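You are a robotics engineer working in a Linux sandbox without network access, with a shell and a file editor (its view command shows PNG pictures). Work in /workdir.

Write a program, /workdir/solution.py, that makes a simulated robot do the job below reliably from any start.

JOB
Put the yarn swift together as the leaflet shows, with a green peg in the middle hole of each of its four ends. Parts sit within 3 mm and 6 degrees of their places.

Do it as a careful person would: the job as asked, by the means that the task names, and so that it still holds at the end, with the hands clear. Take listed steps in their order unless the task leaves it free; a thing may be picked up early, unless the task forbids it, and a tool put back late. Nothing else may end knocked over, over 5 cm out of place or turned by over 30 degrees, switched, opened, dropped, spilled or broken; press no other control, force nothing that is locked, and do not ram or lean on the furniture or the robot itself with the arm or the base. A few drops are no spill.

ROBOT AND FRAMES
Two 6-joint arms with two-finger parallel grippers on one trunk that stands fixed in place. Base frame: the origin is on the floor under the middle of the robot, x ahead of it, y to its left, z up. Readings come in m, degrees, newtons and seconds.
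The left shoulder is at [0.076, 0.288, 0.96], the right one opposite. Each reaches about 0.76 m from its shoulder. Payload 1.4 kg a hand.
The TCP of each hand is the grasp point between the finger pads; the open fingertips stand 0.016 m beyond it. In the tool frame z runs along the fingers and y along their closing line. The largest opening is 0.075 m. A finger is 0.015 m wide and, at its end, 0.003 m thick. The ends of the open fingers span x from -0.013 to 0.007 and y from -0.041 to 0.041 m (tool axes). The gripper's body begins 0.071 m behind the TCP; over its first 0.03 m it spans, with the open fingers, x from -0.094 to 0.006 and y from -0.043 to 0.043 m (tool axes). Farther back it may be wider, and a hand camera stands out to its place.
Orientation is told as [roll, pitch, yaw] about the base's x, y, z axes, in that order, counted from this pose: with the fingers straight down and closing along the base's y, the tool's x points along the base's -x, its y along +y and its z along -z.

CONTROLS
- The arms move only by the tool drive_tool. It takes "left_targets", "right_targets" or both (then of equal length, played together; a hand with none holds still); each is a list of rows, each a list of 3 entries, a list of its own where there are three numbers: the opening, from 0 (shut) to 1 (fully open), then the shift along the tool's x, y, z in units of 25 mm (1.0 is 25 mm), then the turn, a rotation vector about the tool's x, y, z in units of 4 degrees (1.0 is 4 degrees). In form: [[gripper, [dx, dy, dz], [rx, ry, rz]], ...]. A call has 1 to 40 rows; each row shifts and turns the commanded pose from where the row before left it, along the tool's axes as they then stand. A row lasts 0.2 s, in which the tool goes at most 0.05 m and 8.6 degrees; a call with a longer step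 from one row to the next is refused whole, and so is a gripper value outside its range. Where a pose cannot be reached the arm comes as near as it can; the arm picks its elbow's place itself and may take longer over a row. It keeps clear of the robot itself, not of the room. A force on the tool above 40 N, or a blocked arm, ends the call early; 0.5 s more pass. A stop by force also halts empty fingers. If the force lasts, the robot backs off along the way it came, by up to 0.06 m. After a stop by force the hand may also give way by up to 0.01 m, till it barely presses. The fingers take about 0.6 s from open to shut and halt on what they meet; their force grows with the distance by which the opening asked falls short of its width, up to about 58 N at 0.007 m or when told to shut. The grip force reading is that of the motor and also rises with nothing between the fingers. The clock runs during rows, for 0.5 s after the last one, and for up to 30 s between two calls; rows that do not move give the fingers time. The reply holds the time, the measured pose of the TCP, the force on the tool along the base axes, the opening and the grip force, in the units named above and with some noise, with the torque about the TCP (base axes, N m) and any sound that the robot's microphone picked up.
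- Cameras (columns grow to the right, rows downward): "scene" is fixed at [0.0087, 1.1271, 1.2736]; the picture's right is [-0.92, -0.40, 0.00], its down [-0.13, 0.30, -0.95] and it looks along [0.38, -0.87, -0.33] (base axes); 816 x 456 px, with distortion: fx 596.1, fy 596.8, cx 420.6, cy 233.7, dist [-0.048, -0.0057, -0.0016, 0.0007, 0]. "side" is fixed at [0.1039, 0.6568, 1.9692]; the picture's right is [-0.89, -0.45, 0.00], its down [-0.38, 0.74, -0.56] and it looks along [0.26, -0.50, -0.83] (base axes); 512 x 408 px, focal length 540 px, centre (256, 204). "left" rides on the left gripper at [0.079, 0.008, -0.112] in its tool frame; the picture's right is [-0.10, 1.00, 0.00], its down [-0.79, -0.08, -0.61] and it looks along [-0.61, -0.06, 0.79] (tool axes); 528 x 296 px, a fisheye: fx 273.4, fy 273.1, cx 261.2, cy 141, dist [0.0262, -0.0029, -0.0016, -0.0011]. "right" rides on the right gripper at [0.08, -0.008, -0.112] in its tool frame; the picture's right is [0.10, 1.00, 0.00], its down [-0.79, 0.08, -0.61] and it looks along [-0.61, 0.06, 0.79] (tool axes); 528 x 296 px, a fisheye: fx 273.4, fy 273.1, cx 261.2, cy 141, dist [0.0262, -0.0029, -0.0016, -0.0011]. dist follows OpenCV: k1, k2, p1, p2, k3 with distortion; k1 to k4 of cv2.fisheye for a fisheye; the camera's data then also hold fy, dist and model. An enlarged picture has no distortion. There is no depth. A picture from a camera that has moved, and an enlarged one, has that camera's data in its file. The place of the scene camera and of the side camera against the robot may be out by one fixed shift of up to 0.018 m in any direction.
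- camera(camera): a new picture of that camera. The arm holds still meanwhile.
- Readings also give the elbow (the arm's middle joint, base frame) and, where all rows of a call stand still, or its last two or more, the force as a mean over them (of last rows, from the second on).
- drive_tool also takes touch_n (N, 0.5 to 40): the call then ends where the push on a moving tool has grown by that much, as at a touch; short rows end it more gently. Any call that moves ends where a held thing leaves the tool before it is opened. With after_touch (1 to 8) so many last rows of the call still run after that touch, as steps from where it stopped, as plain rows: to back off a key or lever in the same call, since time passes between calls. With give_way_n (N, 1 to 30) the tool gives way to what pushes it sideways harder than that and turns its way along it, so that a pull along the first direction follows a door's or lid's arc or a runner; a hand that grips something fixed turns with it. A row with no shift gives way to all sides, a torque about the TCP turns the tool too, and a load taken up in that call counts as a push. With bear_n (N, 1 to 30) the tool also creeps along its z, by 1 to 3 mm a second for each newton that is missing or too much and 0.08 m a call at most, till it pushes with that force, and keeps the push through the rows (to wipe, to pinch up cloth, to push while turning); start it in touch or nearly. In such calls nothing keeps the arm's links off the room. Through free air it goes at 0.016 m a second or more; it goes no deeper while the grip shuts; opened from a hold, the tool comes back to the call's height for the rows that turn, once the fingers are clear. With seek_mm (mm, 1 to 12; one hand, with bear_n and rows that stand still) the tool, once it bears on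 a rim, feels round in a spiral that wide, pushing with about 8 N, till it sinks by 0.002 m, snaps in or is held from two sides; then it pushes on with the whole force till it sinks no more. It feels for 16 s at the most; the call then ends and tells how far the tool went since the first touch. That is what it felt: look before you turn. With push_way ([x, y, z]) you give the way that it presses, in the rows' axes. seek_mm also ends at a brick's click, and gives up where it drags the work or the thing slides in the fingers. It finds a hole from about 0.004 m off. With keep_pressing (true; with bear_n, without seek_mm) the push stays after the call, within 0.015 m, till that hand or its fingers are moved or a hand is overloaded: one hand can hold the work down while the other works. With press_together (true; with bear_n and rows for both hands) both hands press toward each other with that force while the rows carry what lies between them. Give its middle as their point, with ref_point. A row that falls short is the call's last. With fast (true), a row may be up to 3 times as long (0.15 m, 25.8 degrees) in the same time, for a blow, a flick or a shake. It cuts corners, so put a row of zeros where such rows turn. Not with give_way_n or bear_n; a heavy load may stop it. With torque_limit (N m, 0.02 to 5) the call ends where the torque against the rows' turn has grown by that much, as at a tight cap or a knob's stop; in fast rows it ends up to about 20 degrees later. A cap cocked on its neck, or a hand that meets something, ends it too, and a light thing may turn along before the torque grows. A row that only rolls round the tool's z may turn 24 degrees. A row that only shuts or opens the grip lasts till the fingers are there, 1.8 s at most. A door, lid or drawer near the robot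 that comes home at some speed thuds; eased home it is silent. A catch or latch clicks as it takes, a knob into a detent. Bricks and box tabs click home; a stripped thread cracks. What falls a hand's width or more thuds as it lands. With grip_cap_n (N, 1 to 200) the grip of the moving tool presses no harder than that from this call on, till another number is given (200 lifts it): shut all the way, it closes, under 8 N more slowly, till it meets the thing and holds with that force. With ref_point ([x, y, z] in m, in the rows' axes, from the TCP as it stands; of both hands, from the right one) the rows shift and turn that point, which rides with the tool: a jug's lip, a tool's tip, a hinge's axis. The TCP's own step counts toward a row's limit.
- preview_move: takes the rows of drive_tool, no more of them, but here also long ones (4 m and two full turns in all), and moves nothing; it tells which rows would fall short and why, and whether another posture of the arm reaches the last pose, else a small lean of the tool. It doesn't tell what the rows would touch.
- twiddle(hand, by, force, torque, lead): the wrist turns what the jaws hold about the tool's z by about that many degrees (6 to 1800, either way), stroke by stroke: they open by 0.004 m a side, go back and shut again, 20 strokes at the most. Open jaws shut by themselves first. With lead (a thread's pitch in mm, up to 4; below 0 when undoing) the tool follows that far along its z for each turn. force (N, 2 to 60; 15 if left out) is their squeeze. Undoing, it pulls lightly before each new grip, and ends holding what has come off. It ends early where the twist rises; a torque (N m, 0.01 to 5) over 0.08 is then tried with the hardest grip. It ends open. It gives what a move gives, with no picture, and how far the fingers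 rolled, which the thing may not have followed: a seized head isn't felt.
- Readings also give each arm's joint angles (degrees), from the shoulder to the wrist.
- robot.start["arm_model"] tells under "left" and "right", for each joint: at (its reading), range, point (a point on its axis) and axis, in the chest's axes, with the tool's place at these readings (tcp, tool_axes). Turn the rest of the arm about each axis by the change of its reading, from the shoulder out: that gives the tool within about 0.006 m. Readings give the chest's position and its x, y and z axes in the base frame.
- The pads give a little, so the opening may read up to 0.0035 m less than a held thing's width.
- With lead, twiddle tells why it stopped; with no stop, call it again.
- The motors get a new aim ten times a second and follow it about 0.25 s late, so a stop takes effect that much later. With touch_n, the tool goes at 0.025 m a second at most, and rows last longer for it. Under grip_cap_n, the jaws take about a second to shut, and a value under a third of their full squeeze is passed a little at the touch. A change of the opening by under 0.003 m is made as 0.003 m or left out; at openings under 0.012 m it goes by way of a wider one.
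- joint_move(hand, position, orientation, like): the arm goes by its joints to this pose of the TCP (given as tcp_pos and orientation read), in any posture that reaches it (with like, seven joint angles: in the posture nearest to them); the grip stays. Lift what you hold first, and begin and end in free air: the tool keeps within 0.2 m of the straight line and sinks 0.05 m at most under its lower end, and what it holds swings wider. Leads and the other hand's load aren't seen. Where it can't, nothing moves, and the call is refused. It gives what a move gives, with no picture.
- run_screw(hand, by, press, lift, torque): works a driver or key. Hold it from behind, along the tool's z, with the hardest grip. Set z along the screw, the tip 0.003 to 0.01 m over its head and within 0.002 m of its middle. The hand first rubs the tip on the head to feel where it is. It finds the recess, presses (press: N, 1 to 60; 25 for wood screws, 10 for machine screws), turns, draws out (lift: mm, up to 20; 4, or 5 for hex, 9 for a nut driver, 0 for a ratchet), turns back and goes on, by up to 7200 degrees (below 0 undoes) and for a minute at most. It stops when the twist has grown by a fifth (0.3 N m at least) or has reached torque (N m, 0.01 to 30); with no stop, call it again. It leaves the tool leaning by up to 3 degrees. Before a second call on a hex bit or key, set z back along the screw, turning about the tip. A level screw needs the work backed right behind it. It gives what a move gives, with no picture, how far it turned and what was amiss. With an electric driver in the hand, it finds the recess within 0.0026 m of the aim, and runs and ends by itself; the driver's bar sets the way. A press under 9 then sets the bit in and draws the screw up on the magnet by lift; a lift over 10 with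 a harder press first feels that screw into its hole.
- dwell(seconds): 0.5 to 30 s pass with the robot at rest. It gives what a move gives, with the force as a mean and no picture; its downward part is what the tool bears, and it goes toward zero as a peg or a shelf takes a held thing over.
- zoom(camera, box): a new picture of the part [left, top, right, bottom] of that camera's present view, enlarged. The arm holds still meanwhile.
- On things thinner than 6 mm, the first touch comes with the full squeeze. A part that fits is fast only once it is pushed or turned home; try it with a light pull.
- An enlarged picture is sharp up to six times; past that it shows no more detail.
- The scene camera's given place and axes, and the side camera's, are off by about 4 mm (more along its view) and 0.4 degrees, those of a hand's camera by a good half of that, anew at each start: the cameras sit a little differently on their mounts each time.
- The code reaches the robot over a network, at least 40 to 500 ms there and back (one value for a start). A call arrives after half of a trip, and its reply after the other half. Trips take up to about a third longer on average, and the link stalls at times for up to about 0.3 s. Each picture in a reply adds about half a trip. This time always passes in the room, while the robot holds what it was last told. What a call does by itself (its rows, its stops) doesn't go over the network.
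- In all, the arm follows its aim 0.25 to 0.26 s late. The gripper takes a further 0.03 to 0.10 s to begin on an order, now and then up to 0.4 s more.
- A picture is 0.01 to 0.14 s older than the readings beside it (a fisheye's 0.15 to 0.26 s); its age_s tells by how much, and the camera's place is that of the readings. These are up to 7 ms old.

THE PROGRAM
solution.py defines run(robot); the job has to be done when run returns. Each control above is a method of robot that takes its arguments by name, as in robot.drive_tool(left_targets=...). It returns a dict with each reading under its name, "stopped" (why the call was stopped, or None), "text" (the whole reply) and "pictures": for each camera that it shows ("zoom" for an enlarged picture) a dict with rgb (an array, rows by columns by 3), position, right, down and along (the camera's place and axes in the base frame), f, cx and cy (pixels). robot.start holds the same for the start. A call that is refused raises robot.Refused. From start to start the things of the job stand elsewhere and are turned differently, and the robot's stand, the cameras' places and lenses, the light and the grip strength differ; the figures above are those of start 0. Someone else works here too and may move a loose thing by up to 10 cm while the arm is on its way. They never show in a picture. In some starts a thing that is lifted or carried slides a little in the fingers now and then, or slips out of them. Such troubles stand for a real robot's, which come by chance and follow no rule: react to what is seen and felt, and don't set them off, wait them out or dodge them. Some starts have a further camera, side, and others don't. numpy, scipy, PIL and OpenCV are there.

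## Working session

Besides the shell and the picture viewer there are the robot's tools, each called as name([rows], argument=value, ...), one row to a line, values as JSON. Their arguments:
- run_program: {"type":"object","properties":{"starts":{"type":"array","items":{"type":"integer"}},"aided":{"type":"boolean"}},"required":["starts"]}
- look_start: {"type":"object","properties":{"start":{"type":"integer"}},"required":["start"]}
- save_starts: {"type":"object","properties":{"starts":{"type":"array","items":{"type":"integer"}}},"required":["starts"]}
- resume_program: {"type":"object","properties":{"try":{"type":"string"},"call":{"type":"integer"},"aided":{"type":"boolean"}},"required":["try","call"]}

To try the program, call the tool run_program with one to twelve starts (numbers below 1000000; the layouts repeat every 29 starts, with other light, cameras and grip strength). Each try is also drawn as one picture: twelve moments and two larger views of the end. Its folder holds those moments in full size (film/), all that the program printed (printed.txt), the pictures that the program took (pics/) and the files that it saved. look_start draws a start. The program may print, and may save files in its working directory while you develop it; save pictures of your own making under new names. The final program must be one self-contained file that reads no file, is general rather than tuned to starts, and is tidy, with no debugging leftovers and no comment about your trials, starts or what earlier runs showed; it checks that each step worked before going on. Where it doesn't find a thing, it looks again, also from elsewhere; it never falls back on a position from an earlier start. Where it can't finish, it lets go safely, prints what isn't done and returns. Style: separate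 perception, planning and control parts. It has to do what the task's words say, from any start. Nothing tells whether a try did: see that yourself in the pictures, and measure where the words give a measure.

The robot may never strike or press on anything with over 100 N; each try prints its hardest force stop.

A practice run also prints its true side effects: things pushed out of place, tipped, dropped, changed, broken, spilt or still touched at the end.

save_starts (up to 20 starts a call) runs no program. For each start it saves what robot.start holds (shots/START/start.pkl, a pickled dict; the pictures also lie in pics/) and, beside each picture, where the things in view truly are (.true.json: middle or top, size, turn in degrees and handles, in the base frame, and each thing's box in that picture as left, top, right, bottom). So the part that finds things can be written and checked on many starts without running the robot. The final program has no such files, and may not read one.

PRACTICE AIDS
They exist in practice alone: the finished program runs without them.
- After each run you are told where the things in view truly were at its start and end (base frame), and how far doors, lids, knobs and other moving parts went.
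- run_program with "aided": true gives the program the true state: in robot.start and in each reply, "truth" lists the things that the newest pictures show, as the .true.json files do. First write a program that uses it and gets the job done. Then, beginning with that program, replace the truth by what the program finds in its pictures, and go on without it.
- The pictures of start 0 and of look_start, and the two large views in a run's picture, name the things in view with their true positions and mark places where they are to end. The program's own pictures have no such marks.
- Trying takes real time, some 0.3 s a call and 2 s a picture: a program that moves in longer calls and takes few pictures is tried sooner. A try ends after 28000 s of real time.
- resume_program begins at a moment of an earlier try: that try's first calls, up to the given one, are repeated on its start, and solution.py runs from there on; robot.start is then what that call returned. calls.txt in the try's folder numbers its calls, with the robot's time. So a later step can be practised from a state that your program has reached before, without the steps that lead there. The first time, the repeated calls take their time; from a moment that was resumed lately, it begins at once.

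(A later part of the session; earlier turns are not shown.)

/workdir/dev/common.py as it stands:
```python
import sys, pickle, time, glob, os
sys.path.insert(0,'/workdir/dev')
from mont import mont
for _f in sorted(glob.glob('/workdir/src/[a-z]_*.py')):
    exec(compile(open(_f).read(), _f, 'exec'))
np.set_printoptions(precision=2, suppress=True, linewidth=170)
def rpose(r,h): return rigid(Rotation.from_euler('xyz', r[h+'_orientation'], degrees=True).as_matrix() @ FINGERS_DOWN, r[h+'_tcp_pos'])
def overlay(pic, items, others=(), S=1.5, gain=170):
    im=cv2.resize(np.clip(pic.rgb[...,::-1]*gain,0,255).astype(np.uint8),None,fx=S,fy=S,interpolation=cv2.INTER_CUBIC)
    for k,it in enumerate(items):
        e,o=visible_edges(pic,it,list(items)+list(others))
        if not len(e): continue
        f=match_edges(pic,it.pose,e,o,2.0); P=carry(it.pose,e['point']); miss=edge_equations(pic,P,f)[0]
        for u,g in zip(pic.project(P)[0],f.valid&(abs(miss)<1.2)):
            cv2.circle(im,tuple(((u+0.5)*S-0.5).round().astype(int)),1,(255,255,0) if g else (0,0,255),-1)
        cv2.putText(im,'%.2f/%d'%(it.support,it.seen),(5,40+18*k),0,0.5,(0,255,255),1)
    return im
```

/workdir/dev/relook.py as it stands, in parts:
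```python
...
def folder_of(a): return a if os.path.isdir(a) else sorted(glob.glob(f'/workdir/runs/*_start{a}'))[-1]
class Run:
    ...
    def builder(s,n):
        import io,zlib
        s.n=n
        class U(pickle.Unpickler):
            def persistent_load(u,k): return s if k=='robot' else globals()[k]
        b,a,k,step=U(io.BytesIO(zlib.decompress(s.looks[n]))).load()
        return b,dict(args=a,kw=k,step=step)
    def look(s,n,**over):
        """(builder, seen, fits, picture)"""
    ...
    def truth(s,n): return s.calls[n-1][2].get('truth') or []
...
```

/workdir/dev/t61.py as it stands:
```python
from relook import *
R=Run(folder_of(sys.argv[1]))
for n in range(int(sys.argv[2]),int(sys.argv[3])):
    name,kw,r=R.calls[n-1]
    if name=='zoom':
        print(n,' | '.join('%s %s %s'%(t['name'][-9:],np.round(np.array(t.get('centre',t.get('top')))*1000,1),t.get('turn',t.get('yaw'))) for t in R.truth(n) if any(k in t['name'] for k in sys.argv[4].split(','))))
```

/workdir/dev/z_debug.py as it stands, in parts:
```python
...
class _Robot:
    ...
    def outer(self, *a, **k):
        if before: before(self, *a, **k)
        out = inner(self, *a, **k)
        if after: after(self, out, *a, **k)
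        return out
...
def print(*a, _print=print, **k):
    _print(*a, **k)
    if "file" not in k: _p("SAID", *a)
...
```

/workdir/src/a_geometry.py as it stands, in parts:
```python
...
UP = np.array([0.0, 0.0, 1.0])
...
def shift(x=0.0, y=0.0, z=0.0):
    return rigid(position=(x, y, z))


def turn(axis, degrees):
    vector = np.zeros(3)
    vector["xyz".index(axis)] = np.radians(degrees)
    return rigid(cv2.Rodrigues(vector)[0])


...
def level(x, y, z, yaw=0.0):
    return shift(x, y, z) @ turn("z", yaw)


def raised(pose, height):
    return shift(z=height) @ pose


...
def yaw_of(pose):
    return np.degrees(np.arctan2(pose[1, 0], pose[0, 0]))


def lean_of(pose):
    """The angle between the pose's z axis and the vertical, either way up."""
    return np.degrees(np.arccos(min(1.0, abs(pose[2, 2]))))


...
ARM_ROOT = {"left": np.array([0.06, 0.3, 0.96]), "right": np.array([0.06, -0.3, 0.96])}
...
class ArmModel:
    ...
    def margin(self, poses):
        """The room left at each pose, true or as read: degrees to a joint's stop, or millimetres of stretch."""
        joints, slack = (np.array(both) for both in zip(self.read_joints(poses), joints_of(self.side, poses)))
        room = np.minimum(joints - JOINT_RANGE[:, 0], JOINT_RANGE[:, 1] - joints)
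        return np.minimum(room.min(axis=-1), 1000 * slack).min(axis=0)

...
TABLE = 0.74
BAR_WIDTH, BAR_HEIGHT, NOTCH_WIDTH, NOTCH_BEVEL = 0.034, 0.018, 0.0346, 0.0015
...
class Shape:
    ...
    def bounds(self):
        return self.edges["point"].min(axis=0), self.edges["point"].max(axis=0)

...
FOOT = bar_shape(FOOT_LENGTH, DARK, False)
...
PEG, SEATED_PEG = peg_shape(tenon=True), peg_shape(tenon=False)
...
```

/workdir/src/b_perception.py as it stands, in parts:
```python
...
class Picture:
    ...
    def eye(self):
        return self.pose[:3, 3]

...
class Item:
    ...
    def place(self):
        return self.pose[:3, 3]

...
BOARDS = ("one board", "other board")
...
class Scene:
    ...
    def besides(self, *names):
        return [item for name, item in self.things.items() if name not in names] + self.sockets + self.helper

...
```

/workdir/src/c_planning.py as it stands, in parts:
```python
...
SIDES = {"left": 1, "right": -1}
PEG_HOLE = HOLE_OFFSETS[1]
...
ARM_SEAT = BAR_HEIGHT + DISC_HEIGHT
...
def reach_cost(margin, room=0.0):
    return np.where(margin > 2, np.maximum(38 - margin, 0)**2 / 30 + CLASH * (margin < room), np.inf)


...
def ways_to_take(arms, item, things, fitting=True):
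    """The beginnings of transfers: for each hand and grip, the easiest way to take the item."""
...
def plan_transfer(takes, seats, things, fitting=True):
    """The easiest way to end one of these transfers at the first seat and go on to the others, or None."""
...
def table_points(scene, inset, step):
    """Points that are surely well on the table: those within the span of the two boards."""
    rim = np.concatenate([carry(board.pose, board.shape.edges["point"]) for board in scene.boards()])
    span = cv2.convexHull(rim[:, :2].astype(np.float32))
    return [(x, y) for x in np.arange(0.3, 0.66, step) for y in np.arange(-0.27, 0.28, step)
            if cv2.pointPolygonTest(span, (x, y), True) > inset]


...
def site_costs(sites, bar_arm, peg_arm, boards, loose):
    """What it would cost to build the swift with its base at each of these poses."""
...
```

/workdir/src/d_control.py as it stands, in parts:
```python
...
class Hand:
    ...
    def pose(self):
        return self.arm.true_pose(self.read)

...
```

```bash
cd /workdir/dev && grep -n "BOARD_SIZE\b.*=\|^BOARD " ../src/a_geometry.py; python3 - <<'E'
from relook import *
R=Run(folder_of('60'))
b=R.builder(-12) if True else None
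b=b[0] if isinstance(b,tuple) else b
scene=b.scene; arms=b.arms
base, boards = scene.things["base"], scene.boards()
for x in boards: print(x.place, yaw_of(x.pose), x.shape.bounds())
print([ (t['name'],t['centre'],t['size'],t['yaw']) for t in R.truth(12)+R.truth(3) if 'board' in t['name']])
loose = scene.besides("base", *BOARDS)
bar_arm, peg_arm = sorted(arms, key=lambda arm: -SIDES[arm.side] * scene.things["cross foot"].place[1])
sites = np.array([level(x, y, TABLE + BAR_HEIGHT / 2, yaw) for x, y in table_points(scene, 0.115, 0.015) for yaw in range(0, 180, 15)])
costs = site_costs(np.r_[base.pose[None], sites], bar_arm, peg_arm, boards, loose)
print(len(sites),costs[0],np.sort(costs[1:])[:10])
outside = np.linalg.norm(sites[:, :3, 3] - base.place, axis=1).min(); print(outside)
takes=ways_to_take(arms, base, scene.besides("base"))
print([(t.arm.side,round(t.cost)) if np.isfinite(t.cost) else None for t in takes])
for k in np.argsort(costs[1:])[:10]:
    tr=plan_transfer(takes, [sites[k]], scene.besides("base")); print(sites[k][:2,3],yaw_of(sites[k]),costs[k+1],tr and tr.cost)
E
```

```text
266:BOARD_SIZE, RAIL_TOP, SOCKET_TOP = (0.33, 0.25, 0.006), 0.014, 0.024
[ 0.5  -0.2   0.75] -1.1812563880773932 (array([-0.17, -0.12,  0.  ]), array([0.17, 0.12, 0.  ]))
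[0.49 0.42 0.75] 0.8075237085214639 (array([-0.17, -0.12,  0.  ]), array([0.17, 0.12, 0.  ]))
[('swift peg board', [0.501, -0.192, 0.752], [0.25, 0.33, 0.024], -91.0), ('swift bar board', [0.49, 0.417, 0.747], [0.25, 0.33, 0.014], -89.0), ('swift peg board', [0.501, -0.192, 0.752], [0.25, 0.33, 0.024], -91.0)]
2688 inf [inf inf inf inf inf inf inf inf inf inf]
0.004975597058166631
[('left', 40), ('left', 29), ('left', 2), ('left', 13), ('left', 2), ('left', 14), ('left', 6), ('left', 18), None, None, None, None, ('right', 28), ('right', 19), ('right', 5), ('right', 17)]
[ 0.45 -0.19] 0.0 inf 161.67563272224115
[ 0.45 -0.19] 14.999999999999998 inf 163.24367252895178
[ 0.45 -0.19] 29.999999999999996 inf 164.0034070118984
[ 0.45 -0.19] 45.0 inf 163.92414770412032
[ 0.45 -0.19] 59.99999999999999 inf 162.8954837428418
[ 0.45 -0.19] 75.0 inf 160.98076060187958
[ 0.45 -0.19] 90.0 inf 162.6041238107508
[ 0.45 -0.19] 105.00000000000001 inf 166.255233308193
[ 0.45 -0.19] 119.99999999999999 inf 167.81987639589096
[ 0.45 -0.19] 135.0 inf 164.8054911314679
```

View /workdir/runs/046_start60/film/03_100s.png

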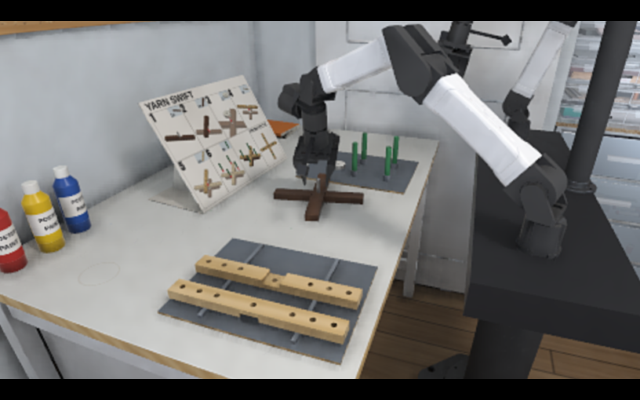

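```bash
cd /workdir/dev && cat > t69.py <<'E'
from relook import *
for s in sys.argv[1:]:
    R=Run(folder_of(s))
    key=max(k for k in R.looks if k<0)
    b=R.builder(key)
    b=b[0] if isinstance(b,tuple) else b
    scene=b.scene; arms=b.arms
    base, boards = scene.things["base"], scene.boards()
    loose = scene.besides("base", *BOARDS)
    bar_arm, peg_arm = sorted(arms, key=lambda arm: -SIDES[arm.side] * scene.things["cross foot"].place[1])
    sites = np.array([level(x, y, TABLE + BAR_HEIGHT / 2, yaw) for x, y in table_points(scene, 0.115, 0.015) for yaw in range(0, 180, 15)])
    def cheapest(arm, seats, shape, spins):
        costs = [reach_cost(arm.margin(raised(seats @ turn("z", spin) @ grip.tool, 0.04))) + grip.cost
                 for grip in grips_for(shape) for spin in spins]
        return np.min(costs, axis=0)
    c1 = sum(2 * cheapest(bar_arm, sites @ level(0, 0, ARM_SEAT, yaw), FOOT, (0, 180)) for yaw in (0, 90))
    c2=0
    for yaw in range(0, 360, 90):
        holes = (sites @ turn("z", yaw) @ shift(PEG_HOLE, 0, ARM_SEAT + BAR_HEIGHT / 2))[:, :3, 3]
        away = holes - ARM_ROOT[peg_arm.side]
        seats = np.tile(np.eye(4), (len(sites), 1, 1))
        seats[:, :3, 3] = holes
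        seats[:, :3, :3] = Rotation.from_rotvec(np.outer(np.arctan2(away[:, 1], away[:, 0]), UP)).as_matrix()
        c2 = c2 + cheapest(peg_arm, seats, SEATED_PEG, (0,))
    tot=site_costs(sites, bar_arm, peg_arm, boards, loose)
    own=site_costs(base.pose[None], bar_arm, peg_arm, boards, loose)
    k=np.argmin(tot)
    print(s,len(sites),'finite bar',np.isfinite(c1).sum(),'peg',np.isfinite(c2).sum(),'all',np.isfinite(tot).sum(),'own',own,base.place[:2],'best',sites[k][:2,3],round(yaw_of(sites[k])),tot[k], 'x',sites[:,0,3].min(), 'ymax peg',sites[np.isfinite(c2),1,3].max())
E
python3 t69.py 60 35 64 65 68 69 70 71 72 73 74 75; sed -n '/^class ArmModel/,/^def arm_balls/p' ../src/a_geometry.py
```

```text
60 2688 finite bar 1896 peg 1060 all 0 own [inf] [0.54 0.05] best [ 0.45 -0.19] 0 inf x 0.4500000000000001 ymax peg 0.060000000000000275
35 3420 finite bar 2698 peg 1902 all 274 own [inf] [0.49 0.05] best [0.39 0.05] 30 9.81195346305495 x 0.39000000000000007 ymax peg 0.13500000000000034
64 3264 finite bar 2566 peg 1872 all 268 own [inf] [0.49 0.05] best [0.39 0.06] 0 9.58177214874718 x 0.39000000000000007 ymax peg 0.12000000000000033
65 3168 finite bar 2452 peg 2160 all 614 own [inf] [0.49 0.08] best [0.36 0.  ] 60 2.708528108219441 x 0.34500000000000003 ymax peg 0.16500000000000037
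68 2964 finite bar 2202 peg 2398 all 604 own [1.] [ 0.35 -0.06] best [ 0.36 -0.06] 0 1.0 x 0.34500000000000003 ymax peg 0.18000000000000038
69 3360 finite bar 1418 peg 1262 all 96 own [inf] [ 0.57 -0.04] best [ 0.51 -0.04] 0 24.293085749697642 x 0.49500000000000016 ymax peg 0.03000000000000025
70 3204 finite bar 2226 peg 2040 all 630 own [11.84] [0.44 0.04] best [ 0.41 -0.04] 0 3.4723596803335166 x 0.39000000000000007 ymax peg 0.13500000000000034
71 3336 finite bar 1970 peg 1834 all 348 own [9.62] [0.45 0.01] best [ 0.45 -0.01] 0 8.11693857180381 x 0.4350000000000001 ymax peg 0.10500000000000032
72 2928 finite bar 1928 peg 1352 all 28 own [inf] [0.49 0.04] best [0.45 0.06] 0 36.586030999089516 x 0.4500000000000001 ymax peg 0.0900000000000003
73 3276 finite bar 2344 peg 2098 all 654 own [29.93] [0.46 0.05] best [ 0.41 -0.01] 15 2.4724936895715692 x 0.39000000000000007 ymax peg 0.15000000000000036
74 3228 finite bar 2500 peg 2304 all 624 own [inf] [0.47 0.01] best [0.36 0.02] 90 2.1311607441475093 x 0.34500000000000003 ymax peg 0.18000000000000038
75 3276 finite bar 2256 peg 1452 all 82 own [inf] [0.6  0.08] best [0.45 0.06] 0 20.50167477872311 x 0.4350000000000001 ymax peg 0.10500000000000032
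class ArmModel:
    """An arm's kinematics and its errors (degrees and millimetres), as far as its camera has revealed them.

    Joint offsets and shifts of tool and base last; a small sway of the tool comes and goes with the posture.
    """
    OFFSETS, TOOL, BASE, SWAY = slice(0, 6), slice(6, 9), slice(9, 12), slice(12, 18)

    def __init__(self, side):
        self.side, self.errors = side, np.zeros(18)

    def _parts(self, errors):
        sway = twist(errors[self.SWAY] * spread(1, 1, 1, 1))
        return errors[self.OFFSETS], shift(*errors[self.TOOL] / 1000), sway[:3, :3], sway[:3, 3] + errors[self.BASE] / 1000

    def true_pose(self, read, change=0.0):
        offsets, tool, rotation, displacement = self._parts(self.errors + change)
        pose = forward(self.side, joints_of(self.side, read)[0] + offsets) @ tool
        return rigid(rotation @ pose[:3, :3], pose[:3, 3] + displacement)

    def read_joints(self, poses):
        offsets, tool, rotation, displacement = self._parts(self.errors)
        poses = np.array(poses)
        poses[..., :3, :3], poses[..., :3, 3] = rotation.T @ poses[..., :3, :3], poses[..., :3, 3] - displacement
        joints, slack = joints_of(self.side, poses @ inverse(tool))
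        return joints - offsets, slack

    def read_pose(self, pose):
        return forward(self.side, self.read_joints(pose)[0])

    def joint_errors(self, read):
        """By how much the true joint angles differ from their readings at this pose."""
        return joints_of(self.side, self.true_pose(read))[0] - joints_of(self.side, read)[0]

    def margin(self, poses):
        """The room left at each pose, true or as read: degrees to a joint's stop, or millimetres of stretch."""
        joints, slack = (np.array(both) for both in zip(self.read_joints(poses), joints_of(self.side, poses)))
        room = np.minimum(joints - JOINT_RANGE[:, 0], JOINT_RANGE[:, 1] - joints)
        return np.minimum(room.min(axis=-1), 1000 * slack).min(axis=0)

    def sensitivity(self, read):
        """How the tool's true pose changes with each of the errors."""
        pose, steps = self.true_pose(read), np.eye(len(self.errors))
        return np.array([sway_between(pose, self.true_pose(read, 0.01 * step)) / 0.01 for step in steps]).T


# A finger's cross-sections along the tool's z: (z, rear x, front x, thickness).
FINGER_SECTIONS = [(0.016, -0.013, 0.005, 0.003), (0.0, -0.022, 0.006, 0.007),
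                   (-0.02, -0.036, 0.006, 0.014), (-0.058, -0.08, 0.006, 0.029),
                   (-0.075, -0.094, 0.006, 0.029)]
PALM = ((-0.094, -0.048, -0.2), (0.006, 0.048, -0.064))


def corners(low, high):
    return np.array(list(itertools.product(*zip(low, high))), float)


def gripper_hulls(opening):
    """Convex pieces of the gripper in the tool frame, each as its corner points."""
    hulls = [corners(*PALM)]
    for sign in (-1, 1):
        rings = [[(x, sign * (opening / 2 + y), z) for x in (rear, front) for y in (0, thick)]
                 for z, rear, front, thick in FINGER_SECTIONS]
        hulls += [np.array(a + b) for a, b in zip(rings, rings[1:])]
    return hulls


def gripper_points(opening):
    """Points on the fingers, and on the palm, wrist and camera, in the tool frame."""
    z, rear, front, thick = np.array(FINGER_SECTIONS[::-1]).T
    fingers = [(x, sign * (opening / 2 + y), height)
               for height in np.arange(0.016, -0.07, -0.006) for sign in (-1, 1)
               for x in np.linspace(np.interp(height, z, rear), np.interp(height, z, front), 5)
               for y in (0, np.interp(height, z, thick))]
    palm = itertools.product(np.linspace(-0.094, 0.006, 7), np.linspace(-0.048, 0.048, 7),
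                             np.linspace(-0.27, -0.064, 10))
    camera = itertools.product(np.linspace(0.02, 0.096, 6), (-0.022, 0, 0.022), (-0.128, -0.112, -0.096))
    return np.array(fingers), np.array(list(palm) + list(camera))


# ======================================================================================
# The parts
# ======================================================================================

TABLE = 0.74
BAR_WIDTH, BAR_HEIGHT, NOTCH_WIDTH, NOTCH_BEVEL = 0.034, 0.018, 0.0346, 0.0015
FOOT_LENGTH, ARM_LENGTH = 0.24, 0.32
BORE_RADIUS, HOLE_RADIUS, HOLE_OFFSETS = 0.0053, 0.005, (0.07, 0.105, 0.14)
PIN_RADIUS, PIN_TOP, PIN_BEVEL = 0.005, 0.051, 0.002
DISC_RADIUS, DISC_HEIGHT, DISC_BEVEL = 0.024, 0.012, 0.001
PEG_RADIUS, PEG_LENGTH, TENON_RADIUS, TENON_LENGTH = 0.0079, 0.085, 0.0048, 0.017
BOARD_SIZE, RAIL_TOP, SOCKET_TOP = (0.33, 0.25, 0.006), 0.014, 0.024

WOOD, DARK, GREEN, SHADED, WHITE, SLATE, STEEL = range(7)
EDGE = np.dtype([("point", float, 3), ("tangent", float, 3), ("face", float, 3),
                 ("other_face", float, 3), ("colour", int), ("hole", bool), ("kind", int)])


def edge_samples(points, tangents, face, other_face, colour, hole=False):
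    """Points along an edge between two faces; edges between like faces are of one kind."""
    samples = np.zeros(len(points), EDGE)
    for name, value in zip(EDGE.names, (points, tangents, face, other_face, colour, hole)):
        samples[name] = value
    samples["kind"] = hash((colour, *np.round(np.r_[samples["face"][0], samples["other_face"][0]], 2)))
    return samples


def straight_edge(start, end, face, other_face, colour, spacing=0.002):
    start, run = np.asarray(start, float), np.subtract(end, start)
    count = max(1, round(np.linalg.norm(run) / spacing))
    shares = (np.arange(count)[:, None] + 0.5) / count
    return edge_samples(start + shares * run, unit(run), face, other_face, colour)


def round_edge(centre, radius, face, other_face, colour, hole=False):
    """A circle about z; each of its two faces is given as (radial, axial) normal."""
    count = int(np.clip(radius / (0.00015 if colour in (GREEN, SHADED) else 0.00025), 20, 72))
    angles = (np.arange(count) + 0.5) * 2 * np.pi / count
    radial = np.c_[np.cos(angles), np.sin(angles), 0 * angles]
    normals = [unit(out * radial + up * UP) for out, up in (face, other_face)]
    return edge_samples(centre + radius * radial, np.cross(UP, radial), *normals, colour, hole)


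def hole_rims(x, radius, bottom, top, colour):
    return [round_edge((x, 0, z), radius, (0, way), (-1, 0), colour, hole=True)
            for z, way in ((bottom, -1), (top, 1))]


@dataclass(eq=False)
class Shape:
    """Sharp edges, and the solids (boxes, and cylinders about z) that a part is made of."""
    colour: int
    edges: np.ndarray
    boxes: list = field(default_factory=list)        # (low corner, high corner)
    cylinders: list = field(default_factory=list)    # (radius, bottom, top, colour)

    def bounds(self):
        return self.edges["point"].min(axis=0), self.edges["point"].max(axis=0)

    def outline(self, eye):
        """The edges, with the lines at which the cylinders curve out of sight."""
        pieces, distance = [self.edges], np.hypot(eye[0], eye[1])
        toward = unit([eye[0], eye[1], 0.0])
        for (radius, bottom, top, colour), sign in itertools.product(self.cylinders, (-1, 1)):
            if distance > radius:
                share = radius / distance
                out = share * toward + sign * np.sqrt(1 - share**2) * np.cross(UP, toward)
                pieces.append(straight_edge(radius * out + bottom * UP, radius * out + top * UP,
                                            unit(out + 0.2 * toward), unit(out - 0.2 * toward),
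                                            colour, spacing=0.001))
        return np.concatenate(pieces)

    def distance(self, points):
        """How far each point is from the part; below zero inside it."""
        gaps = [np.maximum(low - points, points - high) for low, high in self.boxes]
        gaps += [np.c_[np.hypot(points[:, 0], points[:, 1]) - radius,
                       np.maximum(bottom - points[:, 2], points[:, 2] - top)]
                 for radius, bottom, top, _ in self.cylinders]
        return np.min([np.linalg.norm(np.maximum(gap, 0), axis=1) + np.minimum(gap.max(axis=1), 0)
                       for gap in gaps], axis=0)

    def hides(self, points, eye):
        """Whether the sight line from each point to the eye passes through the part."""
        rays = eye - points
        rays[abs(rays) < 1e-9] = 1e-9
        hidden = np.zeros(len(points), bool)
        for low, high in self.boxes:
            a, b = (low - points) / rays, (high - points) / rays
            enter, leave = np.minimum(a, b).max(axis=1), np.maximum(a, b).min(axis=1)
            hidden |= (leave > np.maximum(enter, 0)) & (enter < 1)
        for radius, bottom, top, _ in self.cylinders:
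            square = (rays[:, :2]**2).sum(axis=1)
            middle = -(points[:, :2] * rays[:, :2]).sum(axis=1) / square
            half = middle**2 - ((points[:, :2]**2).sum(axis=1) - radius**2) / square
            root = np.sqrt(np.maximum(half, 0))
            a, b = (bottom - points[:, 2]) / rays[:, 2], (top - points[:, 2]) / rays[:, 2]
            enter = np.maximum(middle - root, np.minimum(a, b))
            leave = np.minimum(middle + root, np.maximum(a, b))
            hidden |= (half > 0) & (leave > np.maximum(enter, 0)) & (enter < 1)
        return hidden


def bar_shape(length, colour, notch_up, holes=(), pin=False):
    """A bar along x with a half-lap notch; the origin is the middle of the notch's floor."""
    w, h, n, b = BAR_WIDTH / 2, BAR_HEIGHT / 2, NOTCH_WIDTH / 2, NOTCH_BEVEL
    way, end = (1 if notch_up else -1), length / 2
    half = [(end, -h), (end, h), (n + b, h), (n, h - b), (n, 0)]
    profile = np.array([(x, 0, way * z) for x, z in half + [(-x, z) for x, z in half[::-1]]])
    runs = np.roll(profile, -1, axis=0) - profile
    normals = way * unit(np.cross((0, 1, 0), runs))
    edges, side = [], np.array([0, w, 0])
    for i, (point, run, normal) in enumerate(zip(profile, runs, normals)):
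        edges += [straight_edge(point + s * side, point + run + s * side, normal, (0, s, 0), colour)
                  for s in (-1, 1)]
        if point[2] != 0:
            edges.append(straight_edge(point - side, point + side, normals[i - 1], normal, colour))
    for x in holes:
        edges += hole_rims(x, HOLE_RADIUS, -h, h, colour) + hole_rims(-x, HOLE_RADIUS, -h, h, colour)
    cylinders = []
    if pin:
        cylinders = [(PIN_RADIUS, 0.0, PIN_TOP - PIN_BEVEL, STEEL)]
        edges += [round_edge((0, 0, PIN_TOP - PIN_BEVEL), PIN_RADIUS, (1, 1), (1, 0), STEEL),
                  round_edge((0, 0, PIN_TOP), PIN_RADIUS - PIN_BEVEL, (0, 1), (1, 1), STEEL)]
    else:
        edges += hole_rims(0.0, BORE_RADIUS, *sorted((0.0, -way * h)), colour)
    blocks = [(-end, end, -h, 0), (n + b, end, 0, h), (-end, -n - b, 0, h),
              (n, n + b, 0, h - b), (-n - b, -n, 0, h - b)]
    boxes = [(np.array([x0, -w, min(way * z0, way * z1)]), np.array([x1, w, max(way * z0, way * z1)]))
             for x0, x1, z0, z1 in blocks]
    return Shape(colour, np.concatenate(edges), boxes, cylinders)


def disc_shape():
    """The bearing disc about z; the origin is its middle."""
    h, b, edges = DISC_HEIGHT / 2, DISC_BEVEL, []
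    for way in (-1, 1):
        edges += [round_edge((0, 0, way * h), DISC_RADIUS - b, (0, way), (1, way), WHITE),
                  round_edge((0, 0, way * (h - b)), DISC_RADIUS, (1, way), (1, 0), WHITE),
                  round_edge((0, 0, way * (h - b)), BORE_RADIUS, (0, way), (-1, 0), WHITE, hole=True)]
    return Shape(WHITE, np.concatenate(edges), cylinders=[(DISC_RADIUS, b - h, h - b, WHITE)])


def peg_shape(tenon):
    """A peg along z; the origin is the middle of its shoulder, with the tenon below."""
    b, tip, top = 0.001, 0.0015, SHADED if tenon else GREEN     # a peg in the hand has its top in the shade
    edges = [round_edge((0, 0, PEG_LENGTH), PEG_RADIUS - b, (0, 1), (1, 1), top),
             round_edge((0, 0, PEG_LENGTH - b), PEG_RADIUS, (1, 1), (1, 0), top),
             round_edge((0, 0, 0), PEG_RADIUS, (0, -1), (1, 0), GREEN)]
    cylinders = [(PEG_RADIUS, 0.0, PEG_LENGTH - b, GREEN)]
    if tenon:
        edges += [round_edge((0, 0, tip - TENON_LENGTH), TENON_RADIUS, (1, -1), (1, 0), WOOD),
                  round_edge((0, 0, -TENON_LENGTH), TENON_RADIUS - tip, (0, -1), (1, -1), WOOD)]
        cylinders.append((TENON_RADIUS, tip - TENON_LENGTH, 0.0, WOOD))
    return Shape(GREEN, np.concatenate(edges), cylinders=cylinders)


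def board_shape():
    """The slate-coloured top of a parts board; the origin is its middle."""
    x, y = BOARD_SIZE[0] / 2, BOARD_SIZE[1] / 2
    ring = np.array([(x, y, 0), (-x, y, 0), (-x, -y, 0), (x, -y, 0)])
    edges = [straight_edge(a, b, UP, unit(0.1 * unit(a + b) - UP), SLATE, spacing=0.005)
             for a, b in zip(ring, np.roll(ring, -1, axis=0))]
    return Shape(SLATE, np.concatenate(edges), [(np.array([-x, -y, -BOARD_SIZE[2]]), np.array([x, y, -0.001]))])


BASE = bar_shape(FOOT_LENGTH, DARK, True, pin=True)
FOOT = bar_shape(FOOT_LENGTH, DARK, False)
LOWER_ARM = bar_shape(ARM_LENGTH, WOOD, True, HOLE_OFFSETS)
UPPER_ARM_BAR = bar_shape(ARM_LENGTH, WOOD, False, HOLE_OFFSETS)
DISC, BOARD = disc_shape(), board_shape()
PEG, SEATED_PEG = peg_shape(tenon=True), peg_shape(tenon=False)
LYING = turn("y", 90)   # lays a peg on its side, with its top toward +x
SOCKET = Shape(SLATE, SEATED_PEG.edges, cylinders=[(0.01, BOARD_SIZE[2] - SOCKET_TOP, 0.0, SLATE)])
HAND = Shape(SLATE, SEATED_PEG.edges, [np.array(box) for box in (
    PALM, ((0.0, -0.022, -0.128), (0.096, 0.022, -0.096)), ((-0.04, -0.02, -0.064), (0.006, 0.02, 0.016)))])
PEGS_SWEEP = Shape(GREEN, SEATED_PEG.edges, cylinders=[(HOLE_OFFSETS[1] + PEG_RADIUS, 0.0, PEG_LENGTH, GREEN)])
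```

```bash
cd /workdir && cat > dev/t70.py <<'E'
"""things that jump while no hand is near"""
from relook import *
import re
for f in sorted(sum([glob.glob(f'/workdir/runs/{a}_start*') for a in sys.argv[1:]],[])):
    try: R=Run(f)
    except Exception: continue
    steps=[(int(m[2]),m[1]) for m in re.finditer(r'STEP (.*?) #(\d+)',open(f+'/trace.txt').read())]
    last={}
    for n in range(1,len(R.calls)+1):
        r=R.calls[n-1][2]
        T=r.get('truth') or []
        for key in ('base','cross foot','disc'):
            c=[t for t in T if t['name'].endswith(key)]
            if not c: continue
            c=c[0]; p=np.array(c['centre'])
            if key in last:
                q,m,y=last[key]
                if np.linalg.norm((p-q)[:2])>0.02 and abs(p[2]-q[2])<0.003 and p[2]<0.775:
                    st=[s for k,s in steps if k<=n]
                    print(f[-11:],key,'calls',m,n,np.round(q*1000),np.round(p*1000),y,c['yaw'],'step',st[-1] if st else None)
            last[key]=(p,n,c['yaw'])
E
python3 dev/t70.py 034 035 036 040 041 045 046 2>&1 | awk '{print}' | head -70
```

```text
034_start11 disc calls 95 96 [ 776. -391.  746.] [ 742. -351.  746.] 40.0 50.0 step disc
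/034_start3 disc calls 99 100 [545. 133. 746.] [585.  93. 746.] -48.0 -49.0 step disc
/034_start4 base calls 22 23 [535.  44. 770.] [628.  14. 770.] 62.0 62.0 step base
/034_start5 base calls 22 23 [ 483. -217.  770.] [ 498. -157.  770.] -175.0 -177.0 step base
035_start34 base calls 22 23 [ 483. -217.  770.] [ 558. -154.  770.] -175.0 -176.0 step base
036_start16 base calls 14 15 [466.  10. 770.] [477. 108. 770.] -158.0 -158.0 step base
036_start34 base calls 22 23 [ 483. -217.  770.] [ 553. -223.  770.] -175.0 -174.0 step base
036_start34 disc calls 94 95 [ 762. -444.  746.] [ 694. -357.  746.] 76.0 77.0 step disc
040_start31 base calls 78 79 [443.  60. 770.] [435.  90. 770.] 0.0 -13.0 step disc
040_start31 cross foot calls 78 79 [443.  60. 749.] [435.  90. 749.] -90.0 -104.0 step disc
040_start40 disc calls 111 112 [ 776. -389.  746.] [ 740. -387.  746.] 40.0 39.0 step disc
041_start34 disc calls 107 108 [ 762. -444.  746.] [ 695. -357.  746.] 76.0 77.0 step disc
045_start63 disc calls 138 139 [ 752. -439.  746.] [ 692. -366.  746.] 76.0 73.0 step disc
045_start67 base calls 13 14 [408. -45. 770.] [482. -19. 770.] 162.0 162.0 step base
046_start35 base calls 13 14 [490.  51. 770.] [424.  20. 770.] -37.0 -37.0 step base
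046_start69 disc calls 83 84 [ 776. -390.  746.] [ 735. -350.  746.] 41.0 41.0 step disc
046_start75 base calls 384 385 [448.  56. 770.] [430.  41. 770.] -2.0 -4.0 step second peg
046_start75 cross foot calls 384 385 [449.  56. 749.] [430.  41. 749.] -92.0 -94.0 step second peg
046_start75 disc calls 384 385 [449.  56. 764.] [430.  41. 764.] 147.0 140.0 step second peg
```

```bash
cd /workdir && sed -n '/STEP lower arm/,$p' runs/046_start65/trace.txt | cut -c1-150 | head -24;  cd dev; python3 t61.py 65 104 128 arm; sed -n '/STEP fourth peg/,$p' ../runs/046_start74/trace.txt | cut -c1-250 | head -24
```

```text
STEP lower arm #106 seat [0.360 0.000 0.779] yaw 60 errors [-0.1 -0.1 -0.4 0.8 -0.6 -0.9][2 3 -1] [0.2 -0.0 0.4 -4.5 -1.2 -3.0][-17 -1 -0]
TAKE lower arm #106 t=161.6 left tilt 15 x-48 spins 0 180 cost 2 at [0.391 0.362 0.763]
     jaw 52 -> 52.5
  #110 l lo99 up99 W[-2 3] grasp[1.0 -2.5 68.5][-0.7 -0.1 -0.3]
     nudge err[0.5 -0.7 1.8] lag[0.1 0.0 1.6] F[0 -0 0] w52.5
  #112 l lo99 up99 W[-2 3] grasp[0.1 -0.8 27.8][-0.3 -0.1 0.3]
     nudge err[-0.1 0.1 -0.0] lag[0.2 0.8 0.0] F[-0 -0 -1] w52.5
  #114 l lo89 up99 W[-2 3] grasp[-0.7 0.3 0.2][0.1 0.0 -0.1]
     jaw 0 -> 33.3
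  #117 l up99 W[-2 3]
  #119 l ft98 di82 W[-2 1]
  #120 l ft93 di91 W[-2 1]
SAID Trying again: the lower arm cannot be made out between the fingers.
   > recover
  #123 l ba71 ft98 di90 W[-2 1]
  #124 l ba70 ft98 di92 W[-2 1]
SAID Trying again: the lower arm cannot be made out between the fingers.
   > recover
  #127 l ba72 ft97 di90 W[-1 1]
  #128 l ba69 ft98 di91 W[-2 1]
SAID Trying again: the lower arm cannot be made out between the fingers.
   > recover
  #131 l ba67 ft98 di93 W[-1 2]
  #132 l ba67 ft98 di92 W[-1 2]
106 swift arm [393. 360. 763.] 5.0 | swift arm [385. 440. 763.] 5.0
110 swift arm [393. 360. 763.] 5.0 | swift arm [385. 440. 763.] 5.0
112 swift arm [393. 360. 763.] 5.0 | swift arm [385. 440. 763.] 5.0
114 swift arm [393. 360. 763.] 5.0 | swift arm [385. 440. 763.] 5.0
117 swift arm [386. 361. 799.] 4.0 | swift arm [385. 440. 763.] 5.0
119 swift arm [329.  22. 832.] -120.0 | swift arm [385. 440. 763.] 5.0
120 swift arm [329.  22. 832.] -120.0 | swift arm [385. 440. 763.] 5.0
123 swift arm [331.  20. 834.] -121.0 | swift arm [385. 440. 763.] 5.0
124 swift arm [331.  20. 834.] -121.0 | swift arm [385. 440. 763.] 5.0
127 swift arm [330.  19. 833.] -121.0 | swift arm [385. 440. 763.] 5.0
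STEP fourth peg #309 seat [0.366 -0.089 0.787] yaw 90 errors [0.2 -0.2 0.1 0.5 -0.6 1.1][5 5 1] [-0.0 -0.1 0.4 1.3 -0.5 -1.0][10 2 2]
TAKE fourth peg #309 t=460.1 right tilt 10 x0 spins 0 300 cost 1 at [0.307 -0.304 0.764]
     jaw 40 -> 39.6
  #312 r p496 W[1 1] grasp[2.8 0.8 101.6][0.9 -0.5 0.1]
     nudge err[-0.4 -0.3 -0.9] lag[0.2 -0.3 0.4] F[1 -0 1] w39.6
  #314 r p497 W[1 2] grasp[-1.3 -1.6 62.2][-0.0 0.2 -0.1]
     nudge err[-0.1 -0.1 -0.8] lag[0.5 -0.2 1.2] F[-1 0 1] w39.6
  #316 r p498 W[1 2] grasp[0.4 -0.4 -1.0][-0.2 0.4 0.1]
     jaw 0 -> 14.6
  #319 r p499 W[2 1] h14.8 m[-52.9 -218.8] l1.4 t0.0 above13.2
   > steady first peg left tilt 10 spin 15
   !! 320 heard: thud
   !! 320 stopped in row 11 (right hand): the held thing left the tool; the commanded pose is now the measured one
SAID Trying again: the right hand was stopped (stopped in row 11 (right hand): the held thing left the tool; the commanded pose is now the measured one).
   > recover
   > lose fourth peg [240.8 -339.5 966.5]
   !! 321 heard: thud
     jaw 40 -> 40.0
   > search fourth peg
  #324 r 
      
  #326 r 
      
  #328 r 
```

```bash
cd /workdir/dev && cat relook.py | head -80; python3 relook.py s65 117 119
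```

```text
"""relook.py RUN call[:fit] ... : repeats these looks with the present source from the recorded state; overlays them"""
from common import *
def folder_of(a): return a if os.path.isdir(a) else sorted(glob.glob(f'/workdir/runs/*_start{a}'))[-1]
class Run:
    def __init__(s,folder):
        s.folder=folder; D=pickle.load(open(folder+'/rec.pkl','rb')); s.start,s.calls,s.looks=D['start'],D['calls'],D['looks']
        files=sorted(glob.glob(folder+'/pics/*_zoom.png'),key=lambda f:int(os.path.basename(f).split('_')[0]))
        s.files=dict(zip([n+1 for n,c in enumerate(s.calls) if c[0]=='zoom'][::-1],files[::-1]))
    def zoom(s,**k):
        r=dict(s.calls[s.n-1][2]); r['pictures']={'zoom':dict(r['pictures']['zoom'],rgb=cv2.imread(s.files[s.n])[...,::-1])}; return r
    def builder(s,n):
        import io,zlib
        s.n=n
        class U(pickle.Unpickler):
            def persistent_load(u,k): return s if k=='robot' else globals()[k]
        b,a,k,step=U(io.BytesIO(zlib.decompress(s.looks[n]))).load()
        return b,dict(args=a,kw=k,step=step)
    def look(s,n,**over):
        """(builder, seen, fits, picture)"""
        b,L=s.builder(n); G=fit.__globals__; inner=G['fit']; fits=[]; pics=[]
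        def spy(picture,items,others=()):
            r=inner(picture,items,others); fits.append((picture,items,others,r)); return r
        G['fit']=spy; take=b.hand.picture; b.hand.picture=lambda *a:(pics.append(take(*a)),pics[0])[1]
        try: seen=b.look(*L['args'],**{**L['kw'],**over})
        finally: G['fit']=inner
        return b,seen,fits,pics[0].moved(b.hand.pose@inverse(pics[0].tool))
    def truth(s,n): return s.calls[n-1][2].get('truth') or []
if __name__=='__main__':
    ims=[]; R=None
    for a in sys.argv[1:]:
        if a.startswith('s') or a.startswith('runs'): R=Run(folder_of(a[1:] if a[0]=='s' else a)); continue
        n=int(a.split(':')[0]); b,seen,fits,q=R.look(n)
        print(n,sorted(seen),len(fits),' | '.join(' '.join('%.2f/%d'%(i.support,i.seen) for i in f[3][1]) for f in fits[-6:]))
        if ':' in a:
            p,items,others,(q,res)=fits[int(a.split(':')[1])]; im=overlay(q,res,others,S=1)
        else: im=overlay(q,[b.scene.things[k] for k in seen],[v for k,v in b.scene.things.items() if k not in seen and v.shape is not BOARD],S=1)
        cv2.putText(im,a,(5,18),0,0.6,(0,255,0),2); ims.append(im)
    mont(ims,'/workdir/dev/m1.png',min(3,len(ims)))
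117 ['upper arm'] 36 0.17/368 | 0.14/192 | 0.11/211 | 0.18/224 | 0.34/296 1.00/252 | 1.00/252
119 ['cross foot', 'disc'] 38 0.10/201 | 0.15/225 | 0.36/132 0.75/181 0.88/65 | 0.48/204 0.98/177 0.88/65 | 0.49/204 0.98/178 0.35/295 0.92/62 | 0.98/183 0.82/68
```

View /workdir/dev/m1.png

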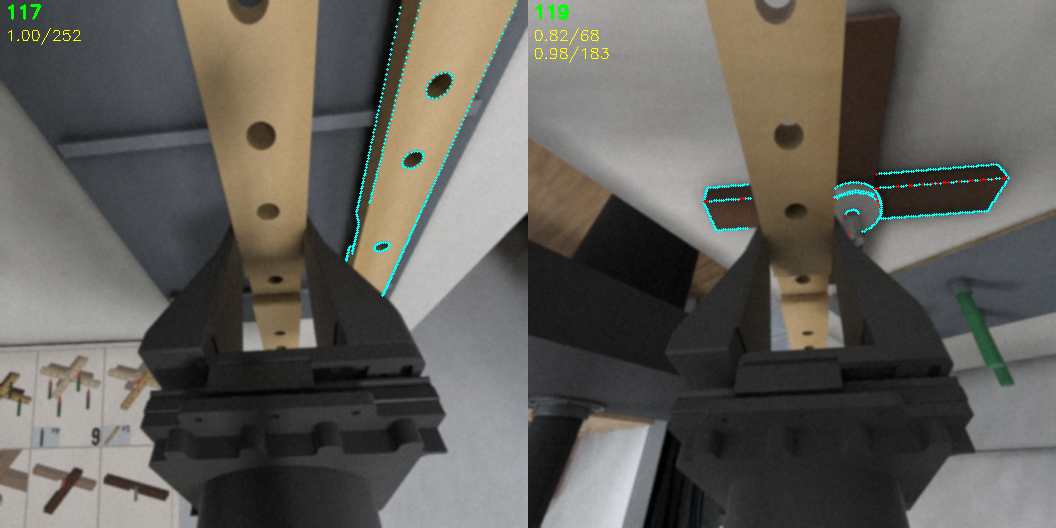

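```bash
cd /workdir/dev && python3 - <<'E'
from relook import *
R=Run(folder_of('65'))
for n in (114,115,116,117,119): print(n,[ (t['centre'],t['yaw'],t['tilt']) for t in R.truth(n) if 'swift arm' in t['name']][:1], R.calls[n-1][2].get('left_tcp_pos'),R.calls[n-1][2].get('left_orientation'))
b,seen,fits,q=R.look(117)
for f in fits[:36]:
    it=f[3][1][0]; print(_s if 0 else '', np.round((it.place)*1000), round(lean_of(it.pose),1), round(it.support,2), int(it.seen), '| start', np.round(f[1][0].place*1000), round(lean_of(f[1][0].pose),1))
E
```

```text
114 [([0.393, 0.36, 0.763], 5.0, 0)] None None
115 [([0.392, 0.362, 0.763], 4.0, 0)] [0.3401, 0.3598, 0.7748] [0.6, -15.0, 6.2]
116 [([0.386, 0.361, 0.799], 4.0, 1)] [0.3347, 0.3585, 0.812] [0.4, -13.7, 6.1]
117 [([0.386, 0.361, 0.799], 4.0, 1)] None None
119 [([0.329, 0.022, 0.832], -120.0, 1)] None None
 [385. 362. 799.] 1.2 0.34 296 | start [385. 362. 799.] 1.4
 [384. 363. 800.] 1.3 0.45 285 | start [385. 362. 799.] 1.4
 [384. 362. 792.] 1.0 0.18 329 | start [385. 362. 793.] 1.4
 [385. 362. 788.] 1.7 0.26 375 | start [385. 362. 787.] 1.4
 [384. 363. 798.] 4.6 0.17 343 | start [384. 361. 796.] 5.4
 [384. 361. 791.] 4.2 0.24 403 | start [384. 361. 790.] 5.4
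 [384. 360. 783.] 6.2 0.25 418 | start [384. 361. 784.] 5.4
 [385. 364. 799.] 1.4 0.52 286 | start [386. 362. 802.] 2.7
 [386. 363. 796.] 1.0 0.33 295 | start [386. 362. 796.] 2.7
 [385. 363. 791.] 4.1 0.31 299 | start [386. 362. 790.] 2.7
 [382. 360. 793.] 9.3 0.17 409 | start [382. 361. 792.] 9.4
 [382. 361. 786.] 9.9 0.13 401 | start [382. 361. 786.] 9.4
 [382. 361. 780.] 9.8 0.15 411 | start [382. 361. 780.] 9.4
 [387. 362. 808.] 7.6 0.15 224 | start [386. 362. 806.] 6.7
 [386. 364. 798.] 3.8 0.34 244 | start [386. 362. 800.] 6.7
 [386. 364. 794.] 6.6 0.3 243 | start [386. 362. 794.] 6.7
 [380. 361. 788.] 15.0 0.14 400 | start [380. 361. 788.] 14.4
 [380. 361. 782.] 14.5 0.15 401 | start [380. 361. 782.] 14.4
 [381. 361. 777.] 14.3 0.15 403 | start [380. 361. 776.] 14.4
 [387. 362. 809.] 11.6 0.2 217 | start [387. 362. 810.] 11.7
 [387. 362. 803.] 11.9 0.16 229 | start [387. 362. 804.] 11.7
 [386. 364. 796.] 9.6 0.36 239 | start [387. 362. 798.] 11.7
 [378. 361. 784.] 20.3 0.29 378 | start [378. 361. 784.] 20.4
 [378. 358. 779.] 19.5 0.26 418 | start [378. 361. 778.] 20.4
 [378. 360. 773.] 19.4 0.26 420 | start [378. 361. 772.] 20.4
 [386. 361. 817.] 17.5 0.15 206 | start [387. 362. 815.] 17.7
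 [387. 361. 809.] 16.5 0.15 220 | start [387. 362. 809.] 17.7
 [387. 361. 803.] 17.2 0.06 230 | start [387. 362. 803.] 17.7
 [373. 360. 779.] 27.7 0.18 319 | start [374. 361. 779.] 27.4
 [373. 360. 772.] 28.3 0.21 342 | start [374. 361. 773.] 27.4
 [374. 361. 768.] 27.3 0.17 368 | start [374. 361. 767.] 27.4
 [386. 362. 820.] 21.8 0.14 192 | start [386. 362. 822.] 24.7
 [386. 361. 816.] 24.5 0.11 211 | start [386. 362. 816.] 24.7
 [386. 361. 808.] 23.5 0.18 224 | start [386. 362. 810.] 24.7
 [385. 362. 799.] 1.2 0.34 296 | start [385. 362. 799.] 1.4
 [383. 443. 763.] 0.0 1.0 252 | start [383. 443. 763.] 0.0
```

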